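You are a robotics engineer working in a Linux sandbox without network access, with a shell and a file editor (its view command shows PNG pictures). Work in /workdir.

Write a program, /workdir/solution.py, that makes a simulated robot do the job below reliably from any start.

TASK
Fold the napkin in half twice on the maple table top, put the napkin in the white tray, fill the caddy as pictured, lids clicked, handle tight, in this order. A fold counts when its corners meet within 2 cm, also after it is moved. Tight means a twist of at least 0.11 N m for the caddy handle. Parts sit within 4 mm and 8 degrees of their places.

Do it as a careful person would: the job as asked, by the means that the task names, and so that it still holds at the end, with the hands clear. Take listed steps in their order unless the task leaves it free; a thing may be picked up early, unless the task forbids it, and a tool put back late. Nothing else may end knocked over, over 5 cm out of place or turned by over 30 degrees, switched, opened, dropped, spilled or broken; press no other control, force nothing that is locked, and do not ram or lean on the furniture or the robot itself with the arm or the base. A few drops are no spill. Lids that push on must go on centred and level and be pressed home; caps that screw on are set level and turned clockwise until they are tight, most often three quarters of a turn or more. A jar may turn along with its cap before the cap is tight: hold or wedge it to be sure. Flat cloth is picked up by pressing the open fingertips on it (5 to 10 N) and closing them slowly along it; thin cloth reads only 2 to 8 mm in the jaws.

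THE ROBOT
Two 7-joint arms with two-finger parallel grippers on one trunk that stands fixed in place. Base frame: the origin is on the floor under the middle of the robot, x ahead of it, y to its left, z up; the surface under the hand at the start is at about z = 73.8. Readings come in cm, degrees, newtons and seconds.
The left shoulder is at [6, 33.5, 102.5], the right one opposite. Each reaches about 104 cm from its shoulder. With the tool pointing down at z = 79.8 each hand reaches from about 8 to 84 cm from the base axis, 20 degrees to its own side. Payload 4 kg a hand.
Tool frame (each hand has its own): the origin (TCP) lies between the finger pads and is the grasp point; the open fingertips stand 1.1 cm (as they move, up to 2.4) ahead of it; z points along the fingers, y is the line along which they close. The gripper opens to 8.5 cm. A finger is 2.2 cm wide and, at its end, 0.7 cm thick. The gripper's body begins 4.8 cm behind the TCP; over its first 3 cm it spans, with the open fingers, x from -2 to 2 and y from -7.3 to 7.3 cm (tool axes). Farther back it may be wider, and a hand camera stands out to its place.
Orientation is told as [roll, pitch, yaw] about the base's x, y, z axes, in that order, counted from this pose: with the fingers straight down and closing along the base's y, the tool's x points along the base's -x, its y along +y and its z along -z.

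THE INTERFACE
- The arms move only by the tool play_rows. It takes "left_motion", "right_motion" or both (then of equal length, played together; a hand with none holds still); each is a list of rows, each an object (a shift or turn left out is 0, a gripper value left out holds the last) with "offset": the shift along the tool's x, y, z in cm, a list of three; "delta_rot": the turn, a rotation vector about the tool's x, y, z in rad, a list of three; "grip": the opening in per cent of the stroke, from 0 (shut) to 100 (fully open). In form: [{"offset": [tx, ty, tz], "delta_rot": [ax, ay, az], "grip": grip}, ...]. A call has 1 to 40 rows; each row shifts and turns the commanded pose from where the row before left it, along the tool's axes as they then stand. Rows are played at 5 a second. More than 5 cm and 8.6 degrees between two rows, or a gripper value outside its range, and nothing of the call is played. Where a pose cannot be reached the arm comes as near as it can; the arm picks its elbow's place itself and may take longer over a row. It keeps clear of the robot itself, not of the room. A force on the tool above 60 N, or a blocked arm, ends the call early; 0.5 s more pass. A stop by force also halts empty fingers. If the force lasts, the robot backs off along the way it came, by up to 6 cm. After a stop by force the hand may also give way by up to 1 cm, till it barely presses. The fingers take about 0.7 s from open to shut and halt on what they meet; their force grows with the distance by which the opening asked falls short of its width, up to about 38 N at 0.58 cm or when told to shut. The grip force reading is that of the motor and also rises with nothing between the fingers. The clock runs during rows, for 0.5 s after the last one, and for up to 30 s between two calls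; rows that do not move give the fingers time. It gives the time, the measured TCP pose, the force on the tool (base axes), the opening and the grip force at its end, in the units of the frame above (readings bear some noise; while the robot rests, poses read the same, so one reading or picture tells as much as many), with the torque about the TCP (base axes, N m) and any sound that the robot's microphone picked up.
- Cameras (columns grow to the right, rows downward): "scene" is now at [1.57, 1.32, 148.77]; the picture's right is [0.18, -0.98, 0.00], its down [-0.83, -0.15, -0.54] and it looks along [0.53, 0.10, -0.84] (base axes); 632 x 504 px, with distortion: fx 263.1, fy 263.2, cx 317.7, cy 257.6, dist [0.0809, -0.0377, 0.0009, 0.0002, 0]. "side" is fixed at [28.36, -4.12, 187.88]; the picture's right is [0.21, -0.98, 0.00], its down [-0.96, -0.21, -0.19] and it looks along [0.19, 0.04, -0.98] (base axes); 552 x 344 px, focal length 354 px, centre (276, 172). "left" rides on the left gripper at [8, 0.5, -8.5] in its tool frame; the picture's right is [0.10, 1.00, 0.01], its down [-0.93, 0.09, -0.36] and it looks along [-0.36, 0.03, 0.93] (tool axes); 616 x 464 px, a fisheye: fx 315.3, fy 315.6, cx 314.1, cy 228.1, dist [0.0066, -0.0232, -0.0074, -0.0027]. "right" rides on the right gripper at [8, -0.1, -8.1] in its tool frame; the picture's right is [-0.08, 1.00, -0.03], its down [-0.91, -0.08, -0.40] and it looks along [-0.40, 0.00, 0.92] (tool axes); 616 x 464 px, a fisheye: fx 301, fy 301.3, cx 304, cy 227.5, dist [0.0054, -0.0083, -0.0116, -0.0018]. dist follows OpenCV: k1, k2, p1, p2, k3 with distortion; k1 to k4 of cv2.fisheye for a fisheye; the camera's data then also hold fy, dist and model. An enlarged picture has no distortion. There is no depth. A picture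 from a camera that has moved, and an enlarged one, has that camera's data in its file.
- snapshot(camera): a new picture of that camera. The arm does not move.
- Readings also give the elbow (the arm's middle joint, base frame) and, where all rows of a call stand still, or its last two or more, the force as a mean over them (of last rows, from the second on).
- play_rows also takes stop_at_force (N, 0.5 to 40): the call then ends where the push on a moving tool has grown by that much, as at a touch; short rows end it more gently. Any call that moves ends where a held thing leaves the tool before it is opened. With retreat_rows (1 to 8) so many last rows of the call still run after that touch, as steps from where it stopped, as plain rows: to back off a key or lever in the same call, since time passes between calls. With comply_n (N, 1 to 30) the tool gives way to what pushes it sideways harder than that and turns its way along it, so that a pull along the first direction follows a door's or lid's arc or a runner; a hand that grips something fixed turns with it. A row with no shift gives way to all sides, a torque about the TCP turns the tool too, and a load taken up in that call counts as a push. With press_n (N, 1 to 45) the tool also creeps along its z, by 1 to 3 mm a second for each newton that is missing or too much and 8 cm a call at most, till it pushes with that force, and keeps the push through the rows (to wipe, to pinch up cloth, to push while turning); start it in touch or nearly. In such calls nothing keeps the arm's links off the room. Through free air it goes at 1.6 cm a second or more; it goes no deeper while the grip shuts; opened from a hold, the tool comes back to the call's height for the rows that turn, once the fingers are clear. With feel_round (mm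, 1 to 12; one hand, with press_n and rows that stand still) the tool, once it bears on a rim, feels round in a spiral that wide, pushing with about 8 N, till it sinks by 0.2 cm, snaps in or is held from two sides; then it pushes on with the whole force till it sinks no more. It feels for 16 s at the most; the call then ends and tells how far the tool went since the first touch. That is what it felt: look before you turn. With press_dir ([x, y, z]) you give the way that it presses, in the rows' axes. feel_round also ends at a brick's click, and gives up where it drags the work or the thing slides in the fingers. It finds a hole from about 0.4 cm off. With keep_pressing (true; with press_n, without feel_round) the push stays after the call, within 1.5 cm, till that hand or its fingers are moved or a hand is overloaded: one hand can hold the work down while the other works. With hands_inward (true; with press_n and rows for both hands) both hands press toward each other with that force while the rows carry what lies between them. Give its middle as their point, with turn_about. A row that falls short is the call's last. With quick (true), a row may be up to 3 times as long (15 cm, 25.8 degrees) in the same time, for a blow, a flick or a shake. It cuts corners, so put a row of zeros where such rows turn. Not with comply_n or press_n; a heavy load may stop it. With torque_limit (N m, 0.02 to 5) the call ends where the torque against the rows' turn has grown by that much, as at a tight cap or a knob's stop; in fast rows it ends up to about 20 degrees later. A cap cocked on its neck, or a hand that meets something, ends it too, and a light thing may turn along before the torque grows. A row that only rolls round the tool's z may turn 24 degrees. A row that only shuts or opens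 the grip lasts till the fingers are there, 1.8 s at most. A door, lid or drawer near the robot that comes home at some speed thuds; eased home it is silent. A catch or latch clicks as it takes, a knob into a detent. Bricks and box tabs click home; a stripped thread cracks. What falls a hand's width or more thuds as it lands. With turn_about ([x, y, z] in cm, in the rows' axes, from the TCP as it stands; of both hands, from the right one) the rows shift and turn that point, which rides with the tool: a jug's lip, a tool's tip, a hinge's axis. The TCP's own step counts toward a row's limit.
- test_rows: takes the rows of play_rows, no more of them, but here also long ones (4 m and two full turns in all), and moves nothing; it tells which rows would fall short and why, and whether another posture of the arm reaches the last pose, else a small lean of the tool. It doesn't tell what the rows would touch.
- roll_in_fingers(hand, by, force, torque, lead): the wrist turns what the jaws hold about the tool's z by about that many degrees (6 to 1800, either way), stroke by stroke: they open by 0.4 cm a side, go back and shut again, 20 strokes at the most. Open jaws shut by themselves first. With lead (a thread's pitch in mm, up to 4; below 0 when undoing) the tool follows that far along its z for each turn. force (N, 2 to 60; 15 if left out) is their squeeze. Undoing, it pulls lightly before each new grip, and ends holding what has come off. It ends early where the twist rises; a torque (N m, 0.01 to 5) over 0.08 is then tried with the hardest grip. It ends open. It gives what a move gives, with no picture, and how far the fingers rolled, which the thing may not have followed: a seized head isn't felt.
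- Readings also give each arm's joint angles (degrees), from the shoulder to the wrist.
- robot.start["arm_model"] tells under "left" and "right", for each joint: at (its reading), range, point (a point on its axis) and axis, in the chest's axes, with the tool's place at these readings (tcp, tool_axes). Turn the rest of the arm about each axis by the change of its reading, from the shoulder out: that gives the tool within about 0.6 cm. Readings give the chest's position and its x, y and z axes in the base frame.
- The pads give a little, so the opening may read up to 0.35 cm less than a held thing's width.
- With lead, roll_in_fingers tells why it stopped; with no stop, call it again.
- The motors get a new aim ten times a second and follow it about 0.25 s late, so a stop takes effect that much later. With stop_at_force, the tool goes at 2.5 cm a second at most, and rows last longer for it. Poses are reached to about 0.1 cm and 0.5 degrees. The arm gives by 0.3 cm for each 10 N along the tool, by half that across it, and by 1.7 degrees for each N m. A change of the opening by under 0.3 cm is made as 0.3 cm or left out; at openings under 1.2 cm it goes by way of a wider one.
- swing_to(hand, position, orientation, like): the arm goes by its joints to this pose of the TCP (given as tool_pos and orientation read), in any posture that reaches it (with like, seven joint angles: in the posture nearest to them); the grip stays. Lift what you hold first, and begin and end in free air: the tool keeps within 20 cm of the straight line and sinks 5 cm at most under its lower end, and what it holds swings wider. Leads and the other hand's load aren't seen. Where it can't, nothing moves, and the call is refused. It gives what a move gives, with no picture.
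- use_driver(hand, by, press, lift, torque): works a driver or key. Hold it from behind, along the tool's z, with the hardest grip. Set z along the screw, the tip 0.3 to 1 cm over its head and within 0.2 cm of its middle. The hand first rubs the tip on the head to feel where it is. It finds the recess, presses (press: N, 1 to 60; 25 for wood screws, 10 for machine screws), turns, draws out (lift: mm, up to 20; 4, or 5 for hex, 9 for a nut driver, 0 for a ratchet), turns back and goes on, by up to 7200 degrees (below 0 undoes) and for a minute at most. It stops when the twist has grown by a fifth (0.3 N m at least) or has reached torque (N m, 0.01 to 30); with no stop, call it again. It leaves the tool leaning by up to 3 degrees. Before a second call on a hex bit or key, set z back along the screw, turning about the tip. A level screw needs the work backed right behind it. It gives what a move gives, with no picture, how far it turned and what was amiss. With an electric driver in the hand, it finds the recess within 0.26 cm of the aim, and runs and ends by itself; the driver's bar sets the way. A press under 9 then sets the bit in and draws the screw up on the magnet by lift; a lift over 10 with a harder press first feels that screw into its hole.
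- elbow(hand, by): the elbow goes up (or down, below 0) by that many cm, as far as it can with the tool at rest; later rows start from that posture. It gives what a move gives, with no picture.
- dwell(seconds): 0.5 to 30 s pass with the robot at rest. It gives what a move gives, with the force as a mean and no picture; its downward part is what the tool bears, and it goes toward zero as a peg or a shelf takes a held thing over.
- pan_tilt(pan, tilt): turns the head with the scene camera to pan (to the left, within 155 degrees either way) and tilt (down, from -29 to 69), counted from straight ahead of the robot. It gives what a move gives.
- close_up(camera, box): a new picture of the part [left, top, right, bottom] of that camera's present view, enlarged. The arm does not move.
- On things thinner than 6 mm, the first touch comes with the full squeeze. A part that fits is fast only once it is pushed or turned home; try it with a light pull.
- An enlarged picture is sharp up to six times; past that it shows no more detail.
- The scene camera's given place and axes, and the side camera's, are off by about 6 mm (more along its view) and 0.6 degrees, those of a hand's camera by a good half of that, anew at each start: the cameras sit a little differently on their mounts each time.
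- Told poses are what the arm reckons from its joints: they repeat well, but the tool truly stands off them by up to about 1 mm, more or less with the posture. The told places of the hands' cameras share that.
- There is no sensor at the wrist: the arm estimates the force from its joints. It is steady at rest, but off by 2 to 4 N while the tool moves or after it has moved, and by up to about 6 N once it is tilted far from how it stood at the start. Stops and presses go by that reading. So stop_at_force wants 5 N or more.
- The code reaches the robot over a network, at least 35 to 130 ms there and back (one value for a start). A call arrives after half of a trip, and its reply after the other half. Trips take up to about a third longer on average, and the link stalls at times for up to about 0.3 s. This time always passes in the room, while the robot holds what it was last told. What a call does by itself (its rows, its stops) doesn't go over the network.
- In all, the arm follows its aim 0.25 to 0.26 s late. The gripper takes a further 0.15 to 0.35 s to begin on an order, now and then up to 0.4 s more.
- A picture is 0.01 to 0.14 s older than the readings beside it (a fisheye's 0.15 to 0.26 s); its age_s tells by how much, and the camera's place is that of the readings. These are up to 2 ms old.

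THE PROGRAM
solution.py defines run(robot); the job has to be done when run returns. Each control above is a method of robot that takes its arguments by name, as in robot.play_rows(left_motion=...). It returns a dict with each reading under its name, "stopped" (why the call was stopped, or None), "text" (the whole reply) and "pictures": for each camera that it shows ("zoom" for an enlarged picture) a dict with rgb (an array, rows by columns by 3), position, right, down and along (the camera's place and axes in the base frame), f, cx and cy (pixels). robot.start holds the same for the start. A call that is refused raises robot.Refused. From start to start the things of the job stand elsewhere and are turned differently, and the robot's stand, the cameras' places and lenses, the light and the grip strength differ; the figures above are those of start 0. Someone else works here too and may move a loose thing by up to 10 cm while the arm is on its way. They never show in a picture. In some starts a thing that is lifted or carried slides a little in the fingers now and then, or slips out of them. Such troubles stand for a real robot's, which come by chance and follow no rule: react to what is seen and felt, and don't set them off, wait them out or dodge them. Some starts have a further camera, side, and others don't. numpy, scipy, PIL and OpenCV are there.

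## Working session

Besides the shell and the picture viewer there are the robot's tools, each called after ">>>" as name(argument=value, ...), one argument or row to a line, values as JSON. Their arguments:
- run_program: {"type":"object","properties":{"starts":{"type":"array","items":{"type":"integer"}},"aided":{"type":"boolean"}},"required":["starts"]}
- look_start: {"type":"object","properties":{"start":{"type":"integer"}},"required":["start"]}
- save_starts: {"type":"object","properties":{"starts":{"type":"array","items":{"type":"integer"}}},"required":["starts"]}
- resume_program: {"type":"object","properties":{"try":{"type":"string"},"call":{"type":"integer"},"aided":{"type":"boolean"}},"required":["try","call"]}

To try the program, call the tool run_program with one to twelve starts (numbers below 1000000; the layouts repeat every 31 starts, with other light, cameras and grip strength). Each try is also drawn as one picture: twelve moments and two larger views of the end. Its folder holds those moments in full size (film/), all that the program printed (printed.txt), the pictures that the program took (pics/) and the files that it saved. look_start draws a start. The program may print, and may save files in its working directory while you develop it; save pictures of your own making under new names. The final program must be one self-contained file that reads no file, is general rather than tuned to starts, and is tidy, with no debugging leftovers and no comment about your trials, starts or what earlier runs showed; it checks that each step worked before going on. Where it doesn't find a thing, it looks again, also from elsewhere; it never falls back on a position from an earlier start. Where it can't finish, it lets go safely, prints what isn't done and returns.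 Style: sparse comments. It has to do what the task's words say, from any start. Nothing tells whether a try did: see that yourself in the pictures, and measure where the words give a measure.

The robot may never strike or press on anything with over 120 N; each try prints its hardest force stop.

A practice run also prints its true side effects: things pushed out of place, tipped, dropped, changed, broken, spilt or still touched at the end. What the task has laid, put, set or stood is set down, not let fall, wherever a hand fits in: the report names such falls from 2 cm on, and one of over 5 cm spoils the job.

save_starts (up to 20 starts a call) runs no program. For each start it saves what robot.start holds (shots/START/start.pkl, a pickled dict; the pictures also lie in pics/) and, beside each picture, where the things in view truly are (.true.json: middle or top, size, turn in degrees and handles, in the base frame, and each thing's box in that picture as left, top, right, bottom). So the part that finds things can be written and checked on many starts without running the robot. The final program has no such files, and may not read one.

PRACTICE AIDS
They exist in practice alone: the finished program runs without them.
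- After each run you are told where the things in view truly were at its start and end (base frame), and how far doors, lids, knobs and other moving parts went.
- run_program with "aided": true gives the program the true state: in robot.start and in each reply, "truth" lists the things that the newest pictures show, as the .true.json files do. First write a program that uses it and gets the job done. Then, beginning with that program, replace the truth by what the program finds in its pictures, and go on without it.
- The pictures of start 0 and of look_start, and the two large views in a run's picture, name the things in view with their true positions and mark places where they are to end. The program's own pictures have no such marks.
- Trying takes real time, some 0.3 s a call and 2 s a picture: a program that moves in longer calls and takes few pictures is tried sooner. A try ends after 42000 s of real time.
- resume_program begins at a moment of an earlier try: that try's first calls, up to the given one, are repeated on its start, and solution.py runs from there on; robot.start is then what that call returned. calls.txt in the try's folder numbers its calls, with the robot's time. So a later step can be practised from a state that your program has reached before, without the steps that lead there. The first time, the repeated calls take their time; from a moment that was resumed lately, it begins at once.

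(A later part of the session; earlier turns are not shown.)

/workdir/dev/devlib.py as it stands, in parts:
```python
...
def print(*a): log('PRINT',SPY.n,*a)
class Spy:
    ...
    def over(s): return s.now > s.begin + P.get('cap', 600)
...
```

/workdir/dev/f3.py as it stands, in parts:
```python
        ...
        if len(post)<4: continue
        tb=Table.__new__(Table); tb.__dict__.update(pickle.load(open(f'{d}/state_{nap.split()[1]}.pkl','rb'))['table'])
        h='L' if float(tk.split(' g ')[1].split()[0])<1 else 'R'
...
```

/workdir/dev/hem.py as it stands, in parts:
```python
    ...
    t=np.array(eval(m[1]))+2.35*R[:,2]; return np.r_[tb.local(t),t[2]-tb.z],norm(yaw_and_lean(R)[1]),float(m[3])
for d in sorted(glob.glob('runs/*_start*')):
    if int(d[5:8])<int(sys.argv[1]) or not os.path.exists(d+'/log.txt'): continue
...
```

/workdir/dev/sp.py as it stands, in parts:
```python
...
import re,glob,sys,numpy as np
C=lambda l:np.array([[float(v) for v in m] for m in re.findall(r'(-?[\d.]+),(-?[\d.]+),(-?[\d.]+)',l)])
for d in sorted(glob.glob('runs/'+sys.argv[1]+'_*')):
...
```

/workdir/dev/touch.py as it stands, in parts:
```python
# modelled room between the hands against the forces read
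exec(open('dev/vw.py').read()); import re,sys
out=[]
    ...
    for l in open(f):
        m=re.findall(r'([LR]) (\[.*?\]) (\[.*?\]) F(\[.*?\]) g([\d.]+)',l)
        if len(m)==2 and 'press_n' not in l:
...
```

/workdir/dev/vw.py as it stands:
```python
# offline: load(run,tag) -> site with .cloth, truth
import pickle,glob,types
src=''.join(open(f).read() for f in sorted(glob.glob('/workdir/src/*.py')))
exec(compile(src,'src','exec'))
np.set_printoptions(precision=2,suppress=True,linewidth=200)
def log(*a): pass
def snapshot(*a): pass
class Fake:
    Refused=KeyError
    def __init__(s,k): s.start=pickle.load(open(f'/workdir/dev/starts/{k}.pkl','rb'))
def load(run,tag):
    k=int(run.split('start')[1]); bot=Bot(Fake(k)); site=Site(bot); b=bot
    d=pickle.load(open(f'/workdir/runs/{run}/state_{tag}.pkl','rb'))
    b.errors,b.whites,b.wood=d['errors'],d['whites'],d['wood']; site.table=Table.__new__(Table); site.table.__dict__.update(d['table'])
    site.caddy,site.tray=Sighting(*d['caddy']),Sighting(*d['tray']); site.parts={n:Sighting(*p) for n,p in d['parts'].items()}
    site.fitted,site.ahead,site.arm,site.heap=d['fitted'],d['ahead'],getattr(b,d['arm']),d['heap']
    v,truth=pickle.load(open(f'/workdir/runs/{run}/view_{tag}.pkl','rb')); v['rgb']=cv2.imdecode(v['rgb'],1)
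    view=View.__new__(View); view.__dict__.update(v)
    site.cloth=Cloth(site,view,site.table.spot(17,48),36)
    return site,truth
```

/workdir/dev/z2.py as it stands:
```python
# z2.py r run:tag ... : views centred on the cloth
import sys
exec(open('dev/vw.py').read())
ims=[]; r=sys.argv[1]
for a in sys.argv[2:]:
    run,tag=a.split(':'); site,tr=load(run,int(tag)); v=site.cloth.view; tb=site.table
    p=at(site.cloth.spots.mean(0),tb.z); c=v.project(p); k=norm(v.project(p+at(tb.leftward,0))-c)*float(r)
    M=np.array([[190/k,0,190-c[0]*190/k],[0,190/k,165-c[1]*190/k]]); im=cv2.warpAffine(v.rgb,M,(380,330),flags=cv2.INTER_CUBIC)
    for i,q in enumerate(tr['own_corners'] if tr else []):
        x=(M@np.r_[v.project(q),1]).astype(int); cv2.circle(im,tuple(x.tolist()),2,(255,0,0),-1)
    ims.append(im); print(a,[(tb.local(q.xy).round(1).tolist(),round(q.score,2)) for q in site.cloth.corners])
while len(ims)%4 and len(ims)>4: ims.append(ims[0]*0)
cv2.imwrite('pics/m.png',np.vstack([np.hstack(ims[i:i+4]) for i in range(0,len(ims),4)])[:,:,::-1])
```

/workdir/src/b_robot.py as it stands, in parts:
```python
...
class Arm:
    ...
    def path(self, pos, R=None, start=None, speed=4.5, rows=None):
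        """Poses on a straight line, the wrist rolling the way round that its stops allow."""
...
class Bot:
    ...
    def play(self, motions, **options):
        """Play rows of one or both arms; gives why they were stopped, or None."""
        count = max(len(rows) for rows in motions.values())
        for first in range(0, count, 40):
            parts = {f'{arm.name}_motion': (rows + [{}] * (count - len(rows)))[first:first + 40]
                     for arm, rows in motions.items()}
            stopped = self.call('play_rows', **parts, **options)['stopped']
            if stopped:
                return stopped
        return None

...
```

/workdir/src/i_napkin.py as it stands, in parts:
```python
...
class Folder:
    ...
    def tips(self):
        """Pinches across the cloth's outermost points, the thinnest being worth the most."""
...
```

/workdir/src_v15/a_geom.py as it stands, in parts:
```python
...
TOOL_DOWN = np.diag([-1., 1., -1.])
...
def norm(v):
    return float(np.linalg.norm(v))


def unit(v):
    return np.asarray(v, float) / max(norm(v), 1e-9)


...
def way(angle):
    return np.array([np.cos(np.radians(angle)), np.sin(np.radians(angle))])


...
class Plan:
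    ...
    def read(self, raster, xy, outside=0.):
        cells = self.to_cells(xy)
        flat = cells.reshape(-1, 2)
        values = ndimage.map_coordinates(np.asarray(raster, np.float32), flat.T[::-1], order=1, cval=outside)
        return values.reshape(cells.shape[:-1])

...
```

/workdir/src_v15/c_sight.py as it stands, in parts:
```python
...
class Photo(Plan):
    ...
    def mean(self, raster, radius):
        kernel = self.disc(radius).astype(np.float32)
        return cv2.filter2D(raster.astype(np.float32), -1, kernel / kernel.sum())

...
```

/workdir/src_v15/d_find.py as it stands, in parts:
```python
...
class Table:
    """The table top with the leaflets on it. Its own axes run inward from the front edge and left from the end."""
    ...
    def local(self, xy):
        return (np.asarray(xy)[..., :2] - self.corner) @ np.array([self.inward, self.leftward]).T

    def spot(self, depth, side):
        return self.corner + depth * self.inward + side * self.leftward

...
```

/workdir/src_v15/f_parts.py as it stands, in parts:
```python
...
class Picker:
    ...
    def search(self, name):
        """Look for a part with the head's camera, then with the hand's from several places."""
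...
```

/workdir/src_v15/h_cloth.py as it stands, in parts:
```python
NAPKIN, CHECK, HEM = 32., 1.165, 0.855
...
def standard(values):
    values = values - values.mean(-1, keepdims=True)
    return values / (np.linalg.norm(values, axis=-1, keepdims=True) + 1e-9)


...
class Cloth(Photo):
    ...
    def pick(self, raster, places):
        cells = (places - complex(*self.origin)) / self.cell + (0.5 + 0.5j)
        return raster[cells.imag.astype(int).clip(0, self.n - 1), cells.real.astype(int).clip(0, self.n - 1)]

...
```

View /workdir/pics/m.png

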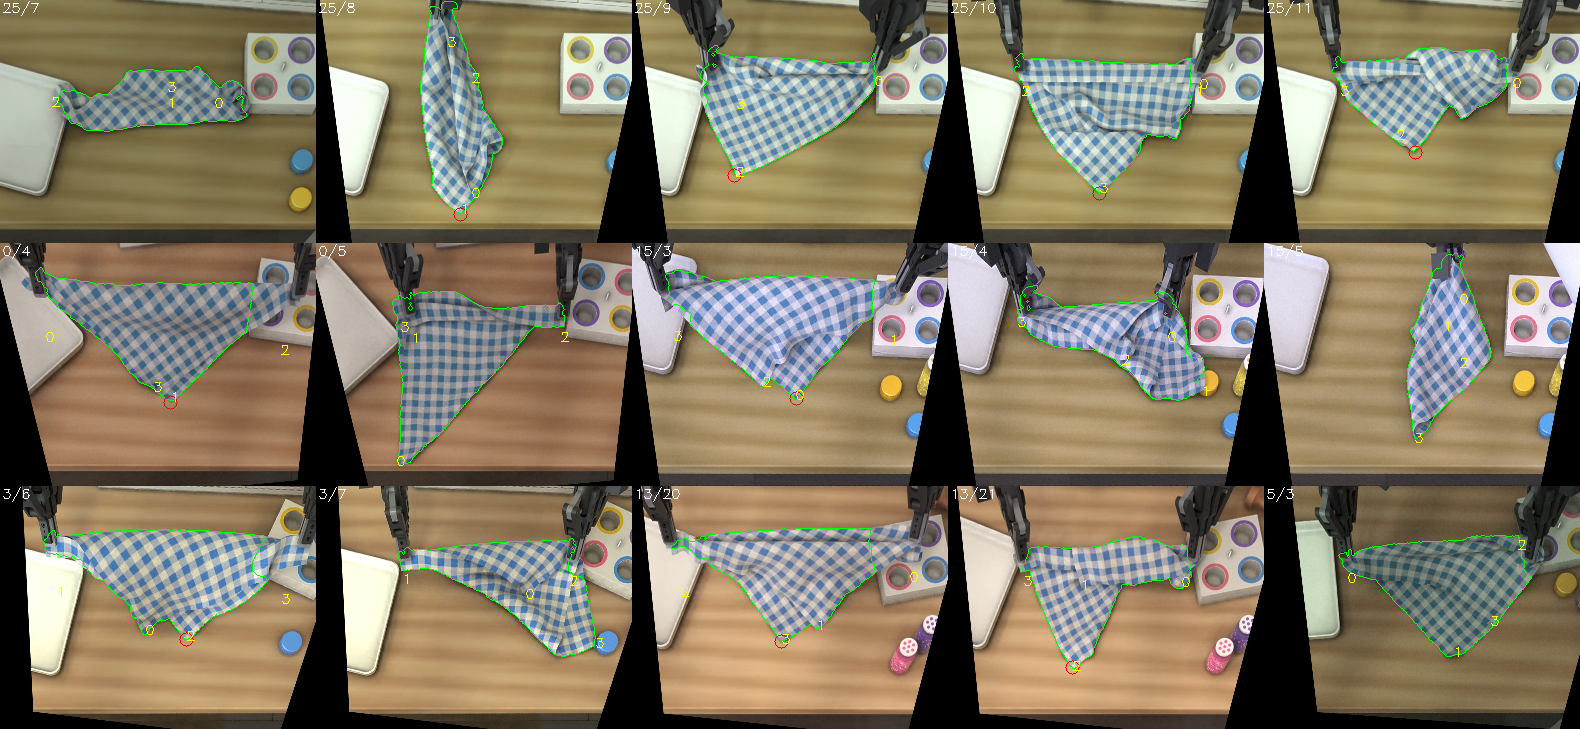

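```bash
cd /workdir && python3 dev/z2.py 12 141_start0:25 141_start15:12 141_start18:10 141_start19:24 141_start23:15 141_start25:14 141_start12:33 141_start5:25 141_start26:22 141_start8:16 141_start15:14 141_start0:27 >/dev/null
```

```text
(no output)
```

View /workdir/pics/m.png

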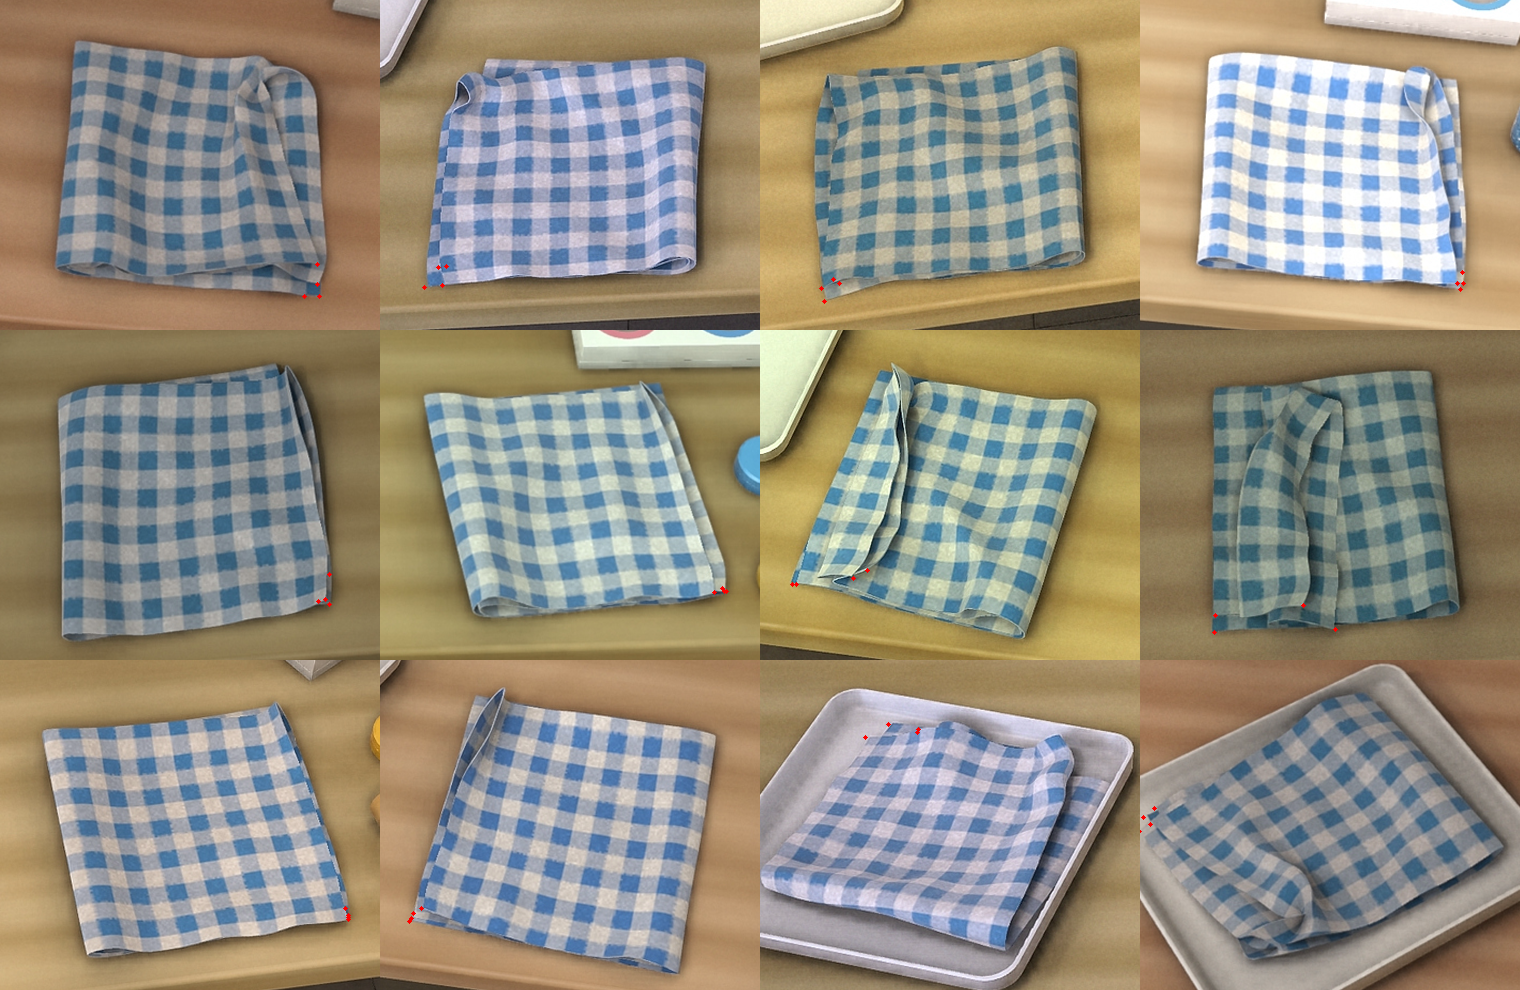

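```bash
cd /workdir; cat dev/t9.py; cat dev/r9.sh; for r in 0 15 18 19 23 25 12 5 26 8; do echo $r $(grep -h -E "^arc" runs/141_start$r/log.txt) $(grep -h "place Turner" runs/141_start$r/log.txt | tail -1); done
```

```text
# second fold from a resumed moment
TAGS={21:('122_start21',11),27:('122_start27',16),28:('122_start28',14),20:('122_start20',20)}
@guarded
def run(bot):
    params(lean=Turner.LEAN,short=Turner.SHORT,arch=ARCH[:],tow=0,cap=260)
    site,F=resumed(bot,*TAGS[SPY.k]); F.look()
    Turner.LEAN,Turner.SHORT=P['lean'],P['short']; ARCH[:]=P['arch']
    rel=Turner.release
    def release(self,arms):
        keep(bot.look(self.arm.name)); rel(self,arms)
    Turner.release=release
    fo=Draper.follow
    def follow(self,tracks):
        n=len(tracks[bot.left]); cuts=[0,n//2,int(n*.7),int(n*.85),n-1]
        for a,b in zip(cuts,cuts[1:]):
            fo(self,{arm:t[a:b+1] for arm,t in tracks.items()}); corners(site,'way')
    Draper.follow=follow
    for _ in range(5):
        try: F.fold_again(site.cloth.packet(site.table.yaw))
        except Trouble as t: log('TROUBLE',t)
        F.look()
        if F.folds==2: break
    keep(bot.zoom('scene',at(site.cloth.spots.mean(0),site.table.z),11))
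    if P['tow']:
        F.fold_away(); keep(bot.zoom('scene',at(site.tray.xy,site.table.z),15))
#!/bin/bash
# r9.sh from_run : fold-2 offsets and mosaics
cd /workdir; python3 dev/f2.py $1; for d in $(ls runs | awk -F_ -v n=$1 '$1+0>=n'); do grep -h "PARAMS\|^arc\|TROUBLE\|Error\|PRINT\|tray moved" runs/$d/log.txt | cut -c1-120 | tr '\n' '|'; echo; done
python3 - $1 ${2:-4} <<'P'
import sys,glob,cv2,numpy as np
c=int(sys.argv[2]); w=1500//c
ims=[cv2.resize(cv2.imread(f),(w,int(w*.8)),interpolation=cv2.INTER_AREA) for f in sorted(glob.glob('runs/*/pics/k*.png')) if int(f[5:8])>=int(sys.argv[1])]
while len(ims)%c: ims.append(ims[0]*0)
cv2.imwrite('pics/m.png',np.vstack([np.hstack(ims[i:i+c]) for i in range(0,len(ims),c)]))
P
0 arc 9 [[-37.0, 18.0], [-50.0, -7.0]] place Turner left 62 27
15 arc 26 [[-46.0, -1.0], [-19.0, 25.0]] place Turner right 34 22
18 arc 23 [[-45.0, 4.0], [-19.0, 24.0]] place Turner right 35 14
19 arc 25 [[-19.0, 18.0], [-51.0, -5.0]] place Turner left 53 21
23 arc 11 [[-33.0, 18.0], [-51.0, -3.0]] place Turner left 72 29
25 arc 27 [[-13.0, 16.0], [-48.0, 1.0]] place Turner left 56 17
12 arc 36 [[-33.0, -2.0], [-14.0, 20.0]] place Turner right 27 30
5 arc 10 [[-51.0, -2.0], [-34.0, 20.0]] place Turner right 23 26
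26 arc 22 [[-14.0, 20.0], [-46.0, 0.0]] place Turner left 52 17
8 arc 15 [[-38.0, -15.0], [-39.0, 15.0]] place Turner right 23 42
```

```bash
cd /workdir && cat > dev/f4.py <<'E'
# fold 2: each corner (along,across) relative to the true target corners before the take
exec(open('dev/vw.py').read()); import re,os,sys
C=lambda l:np.array([[float(v) for v in m] for m in re.findall(r'(-?[\d.]+),(-?[\d.]+),(-?[\d.]+)',l)])
print('run   hand| seen corner,target err(acr) | before mv | taken tip mv | pulled mv lo | over tip mv lo yaw | after mv lo')
for d in sorted(glob.glob('runs/*_start*')):
    if int(d[5:8])<int(sys.argv[1]) or not os.path.exists(d+'/log.txt'): continue
    L=open(d+'/log.txt').read().split('\n')
    for i,l in enumerate(L):
        if not l.startswith('  over') or not any(x.startswith('pull') for x in L[:i]): continue
        back=lambda s:next(x for x in L[i::-1] if x.startswith(s))
        tk=back('  taken'); tip0,*c0=C(tk); c0=np.array(c0)
        nap=back('NAP '); mid=C(nap); over=C(l); post=C(next(x for x in L[i:] if x.startswith('NAP ')))
        pk=back('packet'); pre=C(L[L.index(pk)-1]); hem=np.array(eval(pk[7:pk.index(']]')+2]))
        if len(post)<4: continue
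        tb=Table.__new__(Table); tb.__dict__.update(pickle.load(open(f'{d}/state_{nap.split()[1]}.pkl','rb'))['table'])
        h='L' if float(tk.split(' g ')[1].split()[0])<1 else 'R'
        m=re.search(h+r' (\[.*?\]) (\[.*?\])',next(x for x in L[i::-1] if 'play_rows' in x)); R=Rotation.from_euler('xyz',eval(m[2]),degrees=True).as_matrix()@TOOL_DOWN
        tip=tb.local(np.array(eval(m[1]))+2.35*R[:,2])
        mv=np.linalg.norm(c0-tip0,axis=1)<8; base=pre[~mv].mean(0)[:2]; cs,ts=hem[::1 if h=='L' else -1]
        u=unit(ts-cs); v=np.array([u[1],-u[0]]); v*=np.sign(v[0])
        a=lambda p:'%4.1f'%((np.atleast_2d(p).mean(0)[:2]-base)@v); b=lambda p:'%4.1f'%((np.atleast_2d(p).mean(0)[:2]-base)@u)
        print(d[5:].replace('_start','/').ljust(7),h,'|',a(ts),'|',a(pre[mv]),'z%4.1f'%pre[mv,2].mean(),'|',a(tip0),a(c0[mv]),'|',a(mid[mv]),a(mid[~mv]),'|',a(tip),a(over[mv]),a(over[~mv]),'|',a(post[mv]),a(post[~mv]),'   along: seen',b(ts),'pulled lo',b(mid[~mv]),'over',b(tip),b(over[mv]),b(over[~mv]),'after',b(post[mv]),b(post[~mv]))
E
python3 dev/f4.py 138
```

```text
run   hand| seen corner,target err(acr) | before mv | taken tip mv | pulled mv lo | over tip mv lo yaw | after mv lo
138/12  R | -0.3 |  0.4 z-1.2 |  0.5 -0.1 |  1.2  0.8 |  0.7  0.3  0.7 | -0.1  0.8    along: seen  0.6 pulled lo -0.2 over -3.2 -2.7 -0.0 after -0.3  0.5
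138/6   L | -0.1 |  0.2 z-0.4 |  0.8  0.4 |  1.6  0.6 |  1.0 -0.5  0.5 | -0.8  0.4    along: seen  0.7 pulled lo -0.4 over -3.0 -1.5 -0.4 after  0.6 -0.4
139/0   L |  0.0 |  0.1 z-0.4 |  1.0  0.2 |  0.7  0.8 |  2.2  0.8  0.7 |  1.0  0.6    along: seen  0.5 pulled lo -0.0 over -3.3 -2.2  0.4 after  0.7  0.7
139/1   R | -0.3 |  0.1 z-0.2 |  0.5  0.8 |  2.1  0.3 |  1.3  1.0  0.2 |  0.8  0.1    along: seen  0.3 pulled lo -0.2 over -3.5 -2.3 -0.3 after  0.4 -0.3
139/13  L | -0.1 |  0.5 z-0.9 |  0.7  0.6 |  1.7  0.8 |  1.6  0.9  0.8 |  1.2  0.7    along: seen  0.5 pulled lo -0.2 over -3.4 -2.2 -0.2 after  0.2 -0.2
139/15  R | -0.5 |  0.4 z-1.1 |  0.8  0.1 |  1.3  0.6 |  1.6  0.9  0.4 |  0.8  0.2    along: seen  0.3 pulled lo -0.4 over -3.5 -3.0 -0.2 after -0.2 -0.2
139/17  R | -0.2 |  0.2 z-0.7 |  0.7  0.1 |  0.7  0.5 |  1.7  0.7  0.5 |  0.9  0.5    along: seen  0.5 pulled lo -0.2 over -3.3 -2.1 -0.0 after  0.8  0.1
139/25  L | -0.2 |  0.4 z-0.7 |  0.9  0.4 |  1.5  0.5 |  1.5  0.5  0.6 |  0.5  0.6    along: seen  0.6 pulled lo -0.1 over -3.2 -2.6  0.0 after  0.1  0.2
139/3   R | -0.1 |  0.2 z-1.2 |  0.8  0.0 |  1.2  0.4 |  1.5  0.4  0.8 |  1.5  0.4    along: seen  0.4 pulled lo -0.4 over -3.4 -2.1 -0.1 after  0.6 -0.2
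139/6   L | -0.2 |  0.4 z-0.7 |  0.7  0.4 |  1.6  0.9 |  1.4  0.5  0.8 |  0.5  0.7    along: seen  0.4 pulled lo -0.3 over -3.4 -2.3 -0.5 after  0.2 -0.2
141/0   L | -0.1 |  0.5 z-1.0 |  0.9  0.3 |  1.0  0.7 |  1.7  0.5  1.4 |  1.3  0.3    along: seen  0.9 pulled lo -0.3 over -3.3 -2.2  0.0 after  0.2 -0.2
141/12  R |  0.0 |  0.5 z-1.1 |  1.2  0.7 |  1.9  0.7 |  1.6  0.5  0.8 |  1.6  0.7    along: seen  0.6 pulled lo -0.4 over -3.4 -2.9 -0.9 after -5.0 -0.8
141/15  R | -0.1 |  0.3 z-0.3 |  0.4  0.3 |  1.4  1.1 |  0.7 -0.1  0.9 | -0.8  0.7    along: seen  0.3 pulled lo -0.5 over -3.5 -2.9 -0.7 after -0.7 -0.9
141/18  R | -0.2 |  0.3 z-0.2 |  0.7  0.4 |  1.5  0.8 |  1.1  0.0  0.6 | -0.5  0.4    along: seen  0.5 pulled lo -0.3 over -3.5 -2.8 -0.5 after  0.1 -0.5
141/19  L | -0.2 |  0.6 z-0.2 |  0.5  0.8 |  1.8  0.5 |  0.7  0.6  0.5 |  0.6  0.3    along: seen  0.6 pulled lo -0.1 over -3.4 -2.6 -0.1 after -0.1  0.1
141/23  L | -0.8 | -0.2 z-1.6 |  0.4 -0.8 | -0.3  0.8 |  1.1 -0.4  0.8 | -0.4  0.7    along: seen  0.7 pulled lo -0.2 over -3.2 -2.6  0.1 after  0.3  0.4
141/25  L | -0.6 |  0.2 z-1.2 |  0.5 -0.0 |  1.2  0.4 |  0.9  0.1  0.5 | -0.0  0.2    along: seen  0.5 pulled lo -0.4 over -3.5 -3.1  0.1 after -0.2  0.3
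141/26  L | -0.4 |  0.2 z-0.4 |  0.4  0.5 |  1.6  0.7 |  0.5  0.1  0.8 | -0.0  0.6    along: seen  0.3 pulled lo -0.4 over -3.6 -3.1 -0.3 after -0.1  0.1
141/5   R | -0.6 | -0.2 z-0.9 |  0.3 -0.4 |  0.5  1.0 |  1.1 -0.3  0.7 |  1.3  0.8    along: seen  0.5 pulled lo -0.2 over -3.5 -2.4 -0.9 after -7.0 -0.7
141/8   R | -0.1 |  0.4 z-0.6 |  0.8  0.4 |  1.2  0.7 |  1.4  0.9  0.6 |  1.0  0.6    along: seen  0.3 pulled lo -0.1 over -3.7 -2.4  0.2 after  0.0  0.3
```

```bash
cd /workdir && cat > dev/ph.py <<'E'
# fold 2: offset of the top ply by the phase of the checks vs truth
exec(open('dev/vw.py').read()); import re,os,sys
C=lambda l:np.array([[float(v) for v in m] for m in re.findall(r'(-?[\d.]+),(-?[\d.]+),(-?[\d.]+)',l)])
def weave(cloth,origin,frame,mid,half,h):
    g=[np.arange(-x,x,CHECK/4) for x in half]; w=np.array(list(itertools.product(*g)))+mid
    xy=origin+w@frame; xy=xy+(xy-cloth.eye[:2])*(h-0.2)/(cloth.eye[2]-cloth.table.z)
    b=standard(cloth.pick(cloth.blue,xy@[1,1j])); out=[]
    for ax in (0,90):
        ang=np.arange(-10,10.1,0.5); A=b@np.exp(1j*np.pi/CHECK*(w@way(ax+ang)))*2/np.sqrt(len(b)); k=np.abs(A).argmax(); out.append((A[k],ang[k]))
    return np.array([o[0] for o in out]),np.array([o[1] for o in out])
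S=[]
for d in sorted(glob.glob('runs/*_start*')):
    if int(d[5:8])<int(sys.argv[1]) or not os.path.exists(d+'/log.txt'): continue
    L=open(d+'/log.txt').read().split('\n')
    for i,l in enumerate(L):
        if not l.startswith('  over') or not any(x.startswith('pull') for x in L[:i]): continue
        back=lambda s:next(x for x in L[i::-1] if x.startswith(s))
        tk=back('  taken'); tip0,*c0=C(tk); c0=np.array(c0)
        nap=back('NAP '); mid=C(nap); pl=next(x for x in L[i:] if x.startswith('NAP ')); post=C(pl)
        pk=back('packet'); hem=np.array(eval(pk[7:pk.index(']]')+2]))
        if len(post)<4: continue
        try: low=C(back('  half'))[:,0]<8
        except StopIteration: continue
        h='L' if float(tk.split(' g ')[1].split()[0])<1 else 'R'
        mv=np.linalg.norm(c0-tip0,axis=1)<8; cs,ts=hem[::1 if h=='L' else -1]
        u=unit(ts-cs); v=np.array([u[1],-u[0]]); v*=np.sign(v[0]); uv=np.array([u,v])
        s0,_=load(d[5:],int(nap.split()[1])); s1,_=load(d[5:],int(pl.split()[1])); tb=s0.table
        S.append((d[5:].replace('_start','/').ljust(7)+h,s0.cloth,s1.cloth,tb.spot(*ts),uv@[tb.inward,tb.leftward],[uv@(post[m][0,:2]-post[~mv&~low][0,:2]) for m in (mv&low,mv&~low,~mv&low)],[post[m][0,2] for m in (mv&low,mv&~low,~mv&~low)]))
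for n,c0,c1,o,fr,tr,z in S:
    r=''
    for mid,half in (((-8.5,4.5),(3.5,3.5)),((-4.5,4.5),(3.5,3.5))):
        a,ya=weave(c0,o,fr,(-5.5,4.5),(4.66,3.5),0.25); b,yb=weave(c1,o,fr,mid,half,0.55)
        r+=' | %4.1f %4.1f q%.1f rot %4.1f %4.1f'%(*(np.angle(-b/a)/np.pi*CHECK),np.abs(b).min(),*(yb-ya))
    print(n,' '.join('%4.1f %4.1f;'%tuple(t) for t in tr),'z',*z,r)
E
python3 dev/ph.py 138
```

```text
138/12 R -0.8 -1.3; -0.5 -1.0;  0.1 -0.5; z 0.3 0.0 0.1  |  0.1  0.8 q0.8 rot -8.0 -9.5 |  0.1  0.5 q0.9 rot -9.0 -12.0
138/6  L  0.8 -0.9;  1.0 -1.4; -0.3  0.0; z 0.1 0.0 0.1  | -0.9 -1.0 q0.9 rot -5.5 -5.0 | -1.1 -1.1 q0.8 rot -5.5 -6.0
139/0  L -0.4  0.3;  0.3  0.1; -0.0 -0.3; z 0.3 0.3 0.2  |  0.5 -0.4 q0.5 rot -5.5 -4.5 |  0.4 -0.4 q0.8 rot -7.0 -5.0
139/1  R  0.5  0.3;  1.0  0.6;  0.1 -0.4; z 0.2 0.1 0.1  |  0.7 -0.0 q0.7 rot -2.5 -6.5 |  0.6  0.4 q0.7 rot -3.5 -3.0
139/13 L  0.1  0.7;  0.4  0.1; -0.2 -0.2; z 0.5 0.4 0.1  |  0.7 -0.1 q0.7 rot  3.5 -1.0 |  0.6  0.3 q0.8 rot  3.5  3.0
139/15 R -0.2  0.3;  0.1  0.1; -0.1 -0.8; z 0.6 0.4 0.2  |  0.2 -0.5 q0.8 rot  1.0 -0.5 |  0.3 -0.3 q0.8 rot  1.5  1.5
139/17 R  0.2  0.2;  0.7  0.2; -0.4 -0.4; z 0.2 0.1 0.1  | -1.1 -0.1 q0.9 rot  1.0  0.5 |  1.1  0.1 q0.7 rot  1.0  2.5
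139/25 L -0.6 -0.4;  0.3  0.0; -0.0 -0.3; z 0.8 0.6 0.5  | -0.0 -0.3 q0.9 rot -0.5  0.0 | -0.1 -0.4 q0.9 rot -1.5 -1.0
139/3  R  0.7  1.0;  1.0  1.0;  0.1 -0.1; z 1.6 0.5 0.4  |  1.0  0.7 q0.8 rot  4.0  4.0 | -1.0  0.9 q0.6 rot  7.5  5.0
139/6  L  0.3 -0.4;  0.8 -0.2;  0.4 -0.2; z 0.3 0.1 0.1  |  0.5 -0.4 q0.7 rot -5.5 -6.5 |  0.4 -0.6 q0.8 rot -6.5 -7.5
141/0  L  1.0  1.3;  0.9  0.6;  1.0 -0.1; z 1.3 0.1 0.1  | -1.1 -0.0 q0.6 rot  0.5 -8.5 | -0.9  1.1 q0.7 rot  3.5  0.5
141/12 R -4.4  1.1; -3.6  0.6;  0.3 -0.1; z 2.5 1.9 0.1  |  0.5 -0.6 q0.6 rot -9.0 -8.5 |  0.4 -1.1 q0.5 rot -7.0  7.0
141/15 R -0.1 -1.4;  1.0 -1.6;  0.5  0.0; z 0.3 0.2 0.2  | -0.0 -0.1 q0.9 rot -11.0 -12.5 | -0.1 -0.1 q0.9 rot -11.5 -12.5
141/18 R  0.5 -0.7;  0.3 -1.5; -0.5 -0.3; z 0.2 0.0 0.0  |  0.3 -1.0 q0.8 rot -11.5 -8.5 |  0.3 -0.9 q0.9 rot -9.0 -7.5
141/19 L -0.7 -0.5;  0.1  0.7; -0.3 -0.4; z 1.0 0.2 0.1  | -0.4 -1.0 q0.8 rot -4.0 -7.0 | -0.4 -0.7 q0.8 rot -5.0 -4.0
141/23 L -0.8 -1.8; -0.6 -1.9; -1.2 -1.4; z 1.0 0.4 0.0  |  0.6  0.2 q0.9 rot -6.0 -5.5 |  0.6  0.2 q0.9 rot -6.5 -5.5
141/25 L -1.0 -0.5;  0.1 -0.2;  0.2 -0.2; z 1.1 0.2 0.2  | -0.0 -0.4 q0.7 rot -7.0 -7.0 | -0.0 -0.7 q0.8 rot -6.0 -9.5
141/26 L -0.4 -1.0; -0.1 -0.7;  0.0 -0.4; z 0.7 0.3 0.2  |  0.4  0.9 q0.8 rot -5.0 -7.5 |  0.5  0.8 q0.9 rot -5.0 -8.5
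141/5  R -7.2 -0.3; -5.3  0.4; -0.0 -0.9; z 0.9 2.4 0.4  |  1.1  0.7 q0.5 rot -9.5 -13.0 |  0.8  0.6 q0.3 rot -9.5 -13.0
141/8  R -0.5  0.4; -0.1  0.3;  0.1 -0.2; z 1.0 0.2 0.1  |  0.1 -0.3 q0.8 rot -1.5 -2.5 |  0.1 -0.1 q0.8 rot -1.5  0.0
```

```bash
cd /workdir && grep -n "SHORT\|^ARCH" src_v1[0-4]/i_napkin.py | cut -c1-220; python3 - <<'E'
s=open('dev/ph.py').read()
s=s.replace("        S.append((","""        tips={}
        for hh in 'LR':
            m=re.search(hh+r' (\\[.*?\\]) (\\[.*?\\])',next(x for x in L[i::-1] if 'play_rows' in x)); R=Rotation.from_euler('xyz',eval(m[2]),degrees=True).as_matrix()@TOOL_DOWN
            tips[hh==h]=uv@(tb.local(np.array(eval(m[1]))+2.35*R[:,2])-post[~mv].mean(0)[:2])
        h+=' tips %4.1f %4.1f %4.1f %4.1f m %4.1f %4.1f'%(*tips[True],*tips[False],*(uv@(post[mv].mean(0)-post[~mv].mean(0))[:2]))
        S.append((""")
s=s[:s.index('for n,c0')]+'''for n,c0,c1,o,fr,tr,z in S:
    a,ya=weave(c0,o,fr,(-5.5,7.5),(4.66,4.66),0.25); b,yb=weave(c1,o,fr,(-8.5,7.5),(4.66,4.66),0.55)
    q=(c1.spots-o)@fr.T; e=[q[np.abs(q[:,1]-y)<.5,0] for y in (2.5,13.5)]; f=[q[np.abs(q[:,0]-x)<.5,1] for x in (-13.5,-5)]
    print(n,'| lo %4.1f %4.1f top %4.1f %4.1f'%(*ya,*yb),'| fold %5.1f %5.1f end %4.1f %4.1f hem %4.1f %4.1f crease %4.1f %4.1f'%(*map(min,e),*map(max,e),*map(min,f),*map(max,f)))
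'''
open('dev/ph2.py','w').write(s)
E
python3 dev/ph2.py 120
```

```text
src_v10/i_napkin.py:7:ARCH = [(0.02, 4), (0.08, 7.3), (0.17, 10), (0.29, 11.8), (0.42, 12.5), (0.55, 12), (0.68, 9), (0.8, 5.8), (0.91, 3), (1, 1.4)]
src_v11/i_napkin.py:7:ARCH = [(0.02, 4), (0.08, 7.3), (0.17, 10), (0.29, 11.8), (0.42, 12.5), (0.55, 12), (0.68, 9), (0.8, 5.8), (0.91, 3), (1, 1.4)]
src_v12/i_napkin.py:7:ARCH = [(0.02, 4), (0.08, 7.3), (0.17, 10), (0.29, 11.8), (0.42, 12.5), (0.55, 12), (0.68, 9), (0.8, 5.8), (0.91, 3), (1, 1.4)]
src_v13/i_napkin.py:7:ARCH = [(0.02, 4), (0.08, 7.3), (0.17, 10), (0.29, 11.8), (0.42, 12.5), (0.55, 12), (0.68, 9), (0.8, 5.8), (0.91, 3), (1, 1.4)]
src_v14/i_napkin.py:7:ARCH = [(0.02, 4), (0.08, 7.3), (0.17, 10), (0.29, 11.8), (0.42, 12.5), (0.55, 12), (0.68, 9), (0.8, 5.8), (0.91, 3), (1, 1.4)]
120/15 R tips -4.1  1.1 -3.5 14.3 m -1.3 -0.2 | lo -0.5 -2.5 top -4.0 -4.0 | fold -16.1 -15.4 end  0.6  1.1 hem  0.8  0.2 crease 17.7 16.8
120/16 L tips -3.4  1.3 -2.7 13.8 m -0.5  0.2 | lo -0.5 -1.5 top -4.0 -2.5 | fold -16.7 -16.1 end -0.0  0.4 hem  1.0  0.5 crease 18.1 16.8
120/2  R tips -3.3  0.3 -2.9 13.8 m -0.8  0.0 | lo -1.5 -1.0 top -3.5 -2.0 | fold -16.5 -15.7 end -0.3  0.8 hem  1.5  0.7 crease 18.9 17.6
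120/4  R tips -2.4  0.7 -1.8 14.2 m  0.3 -0.2 | lo  0.5  0.5 top -6.0 -7.5 | fold -16.2 -15.2 end  0.2  1.1 hem  1.3  0.5 crease 18.8 17.1
120/6  L tips -3.4  1.0 -2.7 14.2 m -0.1  0.3 | lo -1.5 -2.5 top -3.0 -3.0 | fold -16.1 -15.8 end  0.4  0.6 hem  0.9  0.4 crease 17.9 17.2
120/9  L tips -3.6  1.2 -3.2 14.1 m -0.9  0.1 | lo  1.0  0.5 top -6.0 -3.5 | fold -16.6 -15.8 end -0.5  0.6 hem  1.4  0.8 crease 18.4 17.3
122/11 R tips -3.5  0.5 -3.1 13.5 m -0.9 -0.8 | lo  1.0  0.5 top -7.5 -10.0 | fold -15.7 -14.9 end  0.4  1.7 hem  1.5  0.6 crease 18.9 17.7
122/20 L tips -2.8  0.9 -2.4 13.9 m -0.2 -0.1 | lo -0.5 -2.0 top -4.5 -2.5 | fold -16.4 -15.7 end  0.2  0.7 hem  1.1  0.7 crease 18.4 17.2
122/24 L tips -2.6  0.8 -2.2 14.1 m  0.5  0.1 | lo -0.5 -3.0 top -2.5 -3.5 | fold -15.9 -15.4 end  0.5  1.0 hem  0.8  0.6 crease 18.2 16.9
122/28 R tips -2.9  0.3 -2.4 13.3 m  0.0 -0.5 | lo  0.0 -1.0 top -3.5 -2.0 | fold -15.9 -15.6 end  0.3  0.8 hem  0.7  0.8 crease 18.0 17.3
138/12 R tips -3.6 -0.1 -2.4 13.5 m -0.7 -0.9 | lo  1.0  0.5 top -9.5 -10.0 | fold -15.9 -14.5 end  0.2  2.0 hem  2.1  0.9 crease 19.6 17.9
138/6  L tips -2.6  0.6 -1.3 14.3 m  1.0 -1.2 | lo  2.0  0.5 top -7.0 -5.0 | fold -15.7 -15.2 end  1.1  2.5 hem  0.6  0.2 crease 17.6 16.7
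139/0  L tips -4.0  1.5 -2.6 14.6 m  0.0  0.4 | lo  0.0 -1.0 top -8.5 -8.5 | fold -15.3 -14.5 end  1.1  2.5 hem  2.4  1.2 crease 19.5 18.6
139/1  R tips -3.2  1.2 -2.1 14.9 m  0.7  0.7 | lo -1.5 -1.0 top -5.5 -10.0 | fold -15.3 -14.7 end  0.9  1.9 hem  2.2  0.8 crease 19.4 17.6
139/13 L tips -3.2  0.8 -2.0 14.4 m  0.4  0.5 | lo -0.5 -1.5 top -1.5 -2.5 | fold -16.0 -15.6 end  0.4  1.0 hem  1.2  1.0 crease 18.5 17.5
139/15 R tips -3.4  1.4 -2.2 14.3 m  0.0  0.6 | lo  0.5  0.5 top -2.5 -1.5 | fold -16.7 -16.0 end -0.1  0.5 hem  1.3  0.5 crease 18.7 18.0
139/17 R tips -3.3  1.2 -2.1 14.6 m  0.7  0.4 | lo  1.0 -0.5 top -1.5 -3.0 | fold -15.6 -15.2 end  0.9  1.0 hem  1.0  0.6 crease 18.4 17.2
139/25 L tips -3.4  1.0 -2.4 14.4 m -0.1 -0.0 | lo -0.5 -2.5 top -3.5 -4.5 | fold -16.4 -15.7 end  0.4  0.9 hem  1.3  0.8 crease 18.5 17.7
139/3  R tips -3.2  1.1 -2.0 14.6 m  0.8  1.0 | lo -0.5 -1.0 top  1.0 -0.5 | fold -15.8 -15.4 end  0.5  0.6 hem  0.8  0.5 crease 18.1 17.0
139/6  L tips -3.2  0.7 -2.0 14.6 m  0.4 -0.2 | lo  0.5  0.0 top -7.0 -9.5 | fold -15.7 -14.7 end  0.7  1.8 hem  1.8  1.1 crease 19.4 17.5
141/0  L tips -3.1  1.4 -1.6 14.6 m  0.4  1.0 | lo -3.0 -0.5 top -8.5 -10.0 | fold -14.9 -14.3 end  0.4  2.1 hem  2.5  1.0 crease 19.9 17.9
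141/12 R tips -2.5  0.9 -1.6 14.2 m -4.2  0.9 | lo  0.5  0.5 top -7.5 -6.5 | fold -15.7 -15.1 end -0.9 -0.3 hem  1.3  0.9 crease 18.6 17.1
141/15 R tips -2.7  0.1 -1.5 14.2 m  0.2 -1.5 | lo  3.0  3.5 top -10.0 -8.5 | fold -16.4 -15.4 end  0.2  1.2 hem  1.2  0.1 crease 18.3 17.3
141/18 R tips -3.0  0.7 -1.9 14.3 m  0.6 -0.9 | lo  3.0  1.0 top -10.0 -8.0 | fold -16.1 -14.7 end  0.4  2.6 hem  1.3  0.7 crease 18.5 17.0
141/19 L tips -3.5  0.4 -2.2 14.5 m -0.2  0.3 | lo -1.0 -2.5 top -8.5 -10.0 | fold -16.1 -14.7 end  0.2  2.1 hem  2.3  0.9 crease 19.5 18.3
141/23 L tips -3.7  0.4 -2.4 13.4 m -0.1 -1.1 | lo  6.0 -0.5 top -8.5 -9.0 | fold -16.1 -14.8 end  0.4  1.9 hem  1.8  0.6 crease 18.7 17.8
141/25 L tips -3.9  0.7 -2.8 14.0 m -0.6 -0.3 | lo -1.0 -1.0 top -9.0 -10.0 | fold -15.4 -14.8 end  0.4  1.4 hem  1.8  0.7 crease 19.1 17.3
141/26 L tips -3.8 -0.1 -2.5 13.9 m -0.2 -0.6 | lo  0.0  1.0 top -7.5 -9.0 | fold -16.0 -14.8 end  0.3  1.8 hem  2.0  0.8 crease 19.4 17.7
141/5  R tips -2.7  0.3 -1.6 13.5 m -6.3  0.5 | lo  0.0  1.5 top -10.0 -10.0 | fold -13.8 -13.9 end -0.7  1.2 hem  2.8  1.5 crease 18.3 18.5
141/8  R tips -4.0  0.9 -2.9 14.4 m -0.3  0.5 | lo -1.0 -2.5 top -5.0 -4.5 | fold -16.1 -15.2 end  0.3  1.2 hem  1.7  1.1 crease 18.7 17.7
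```

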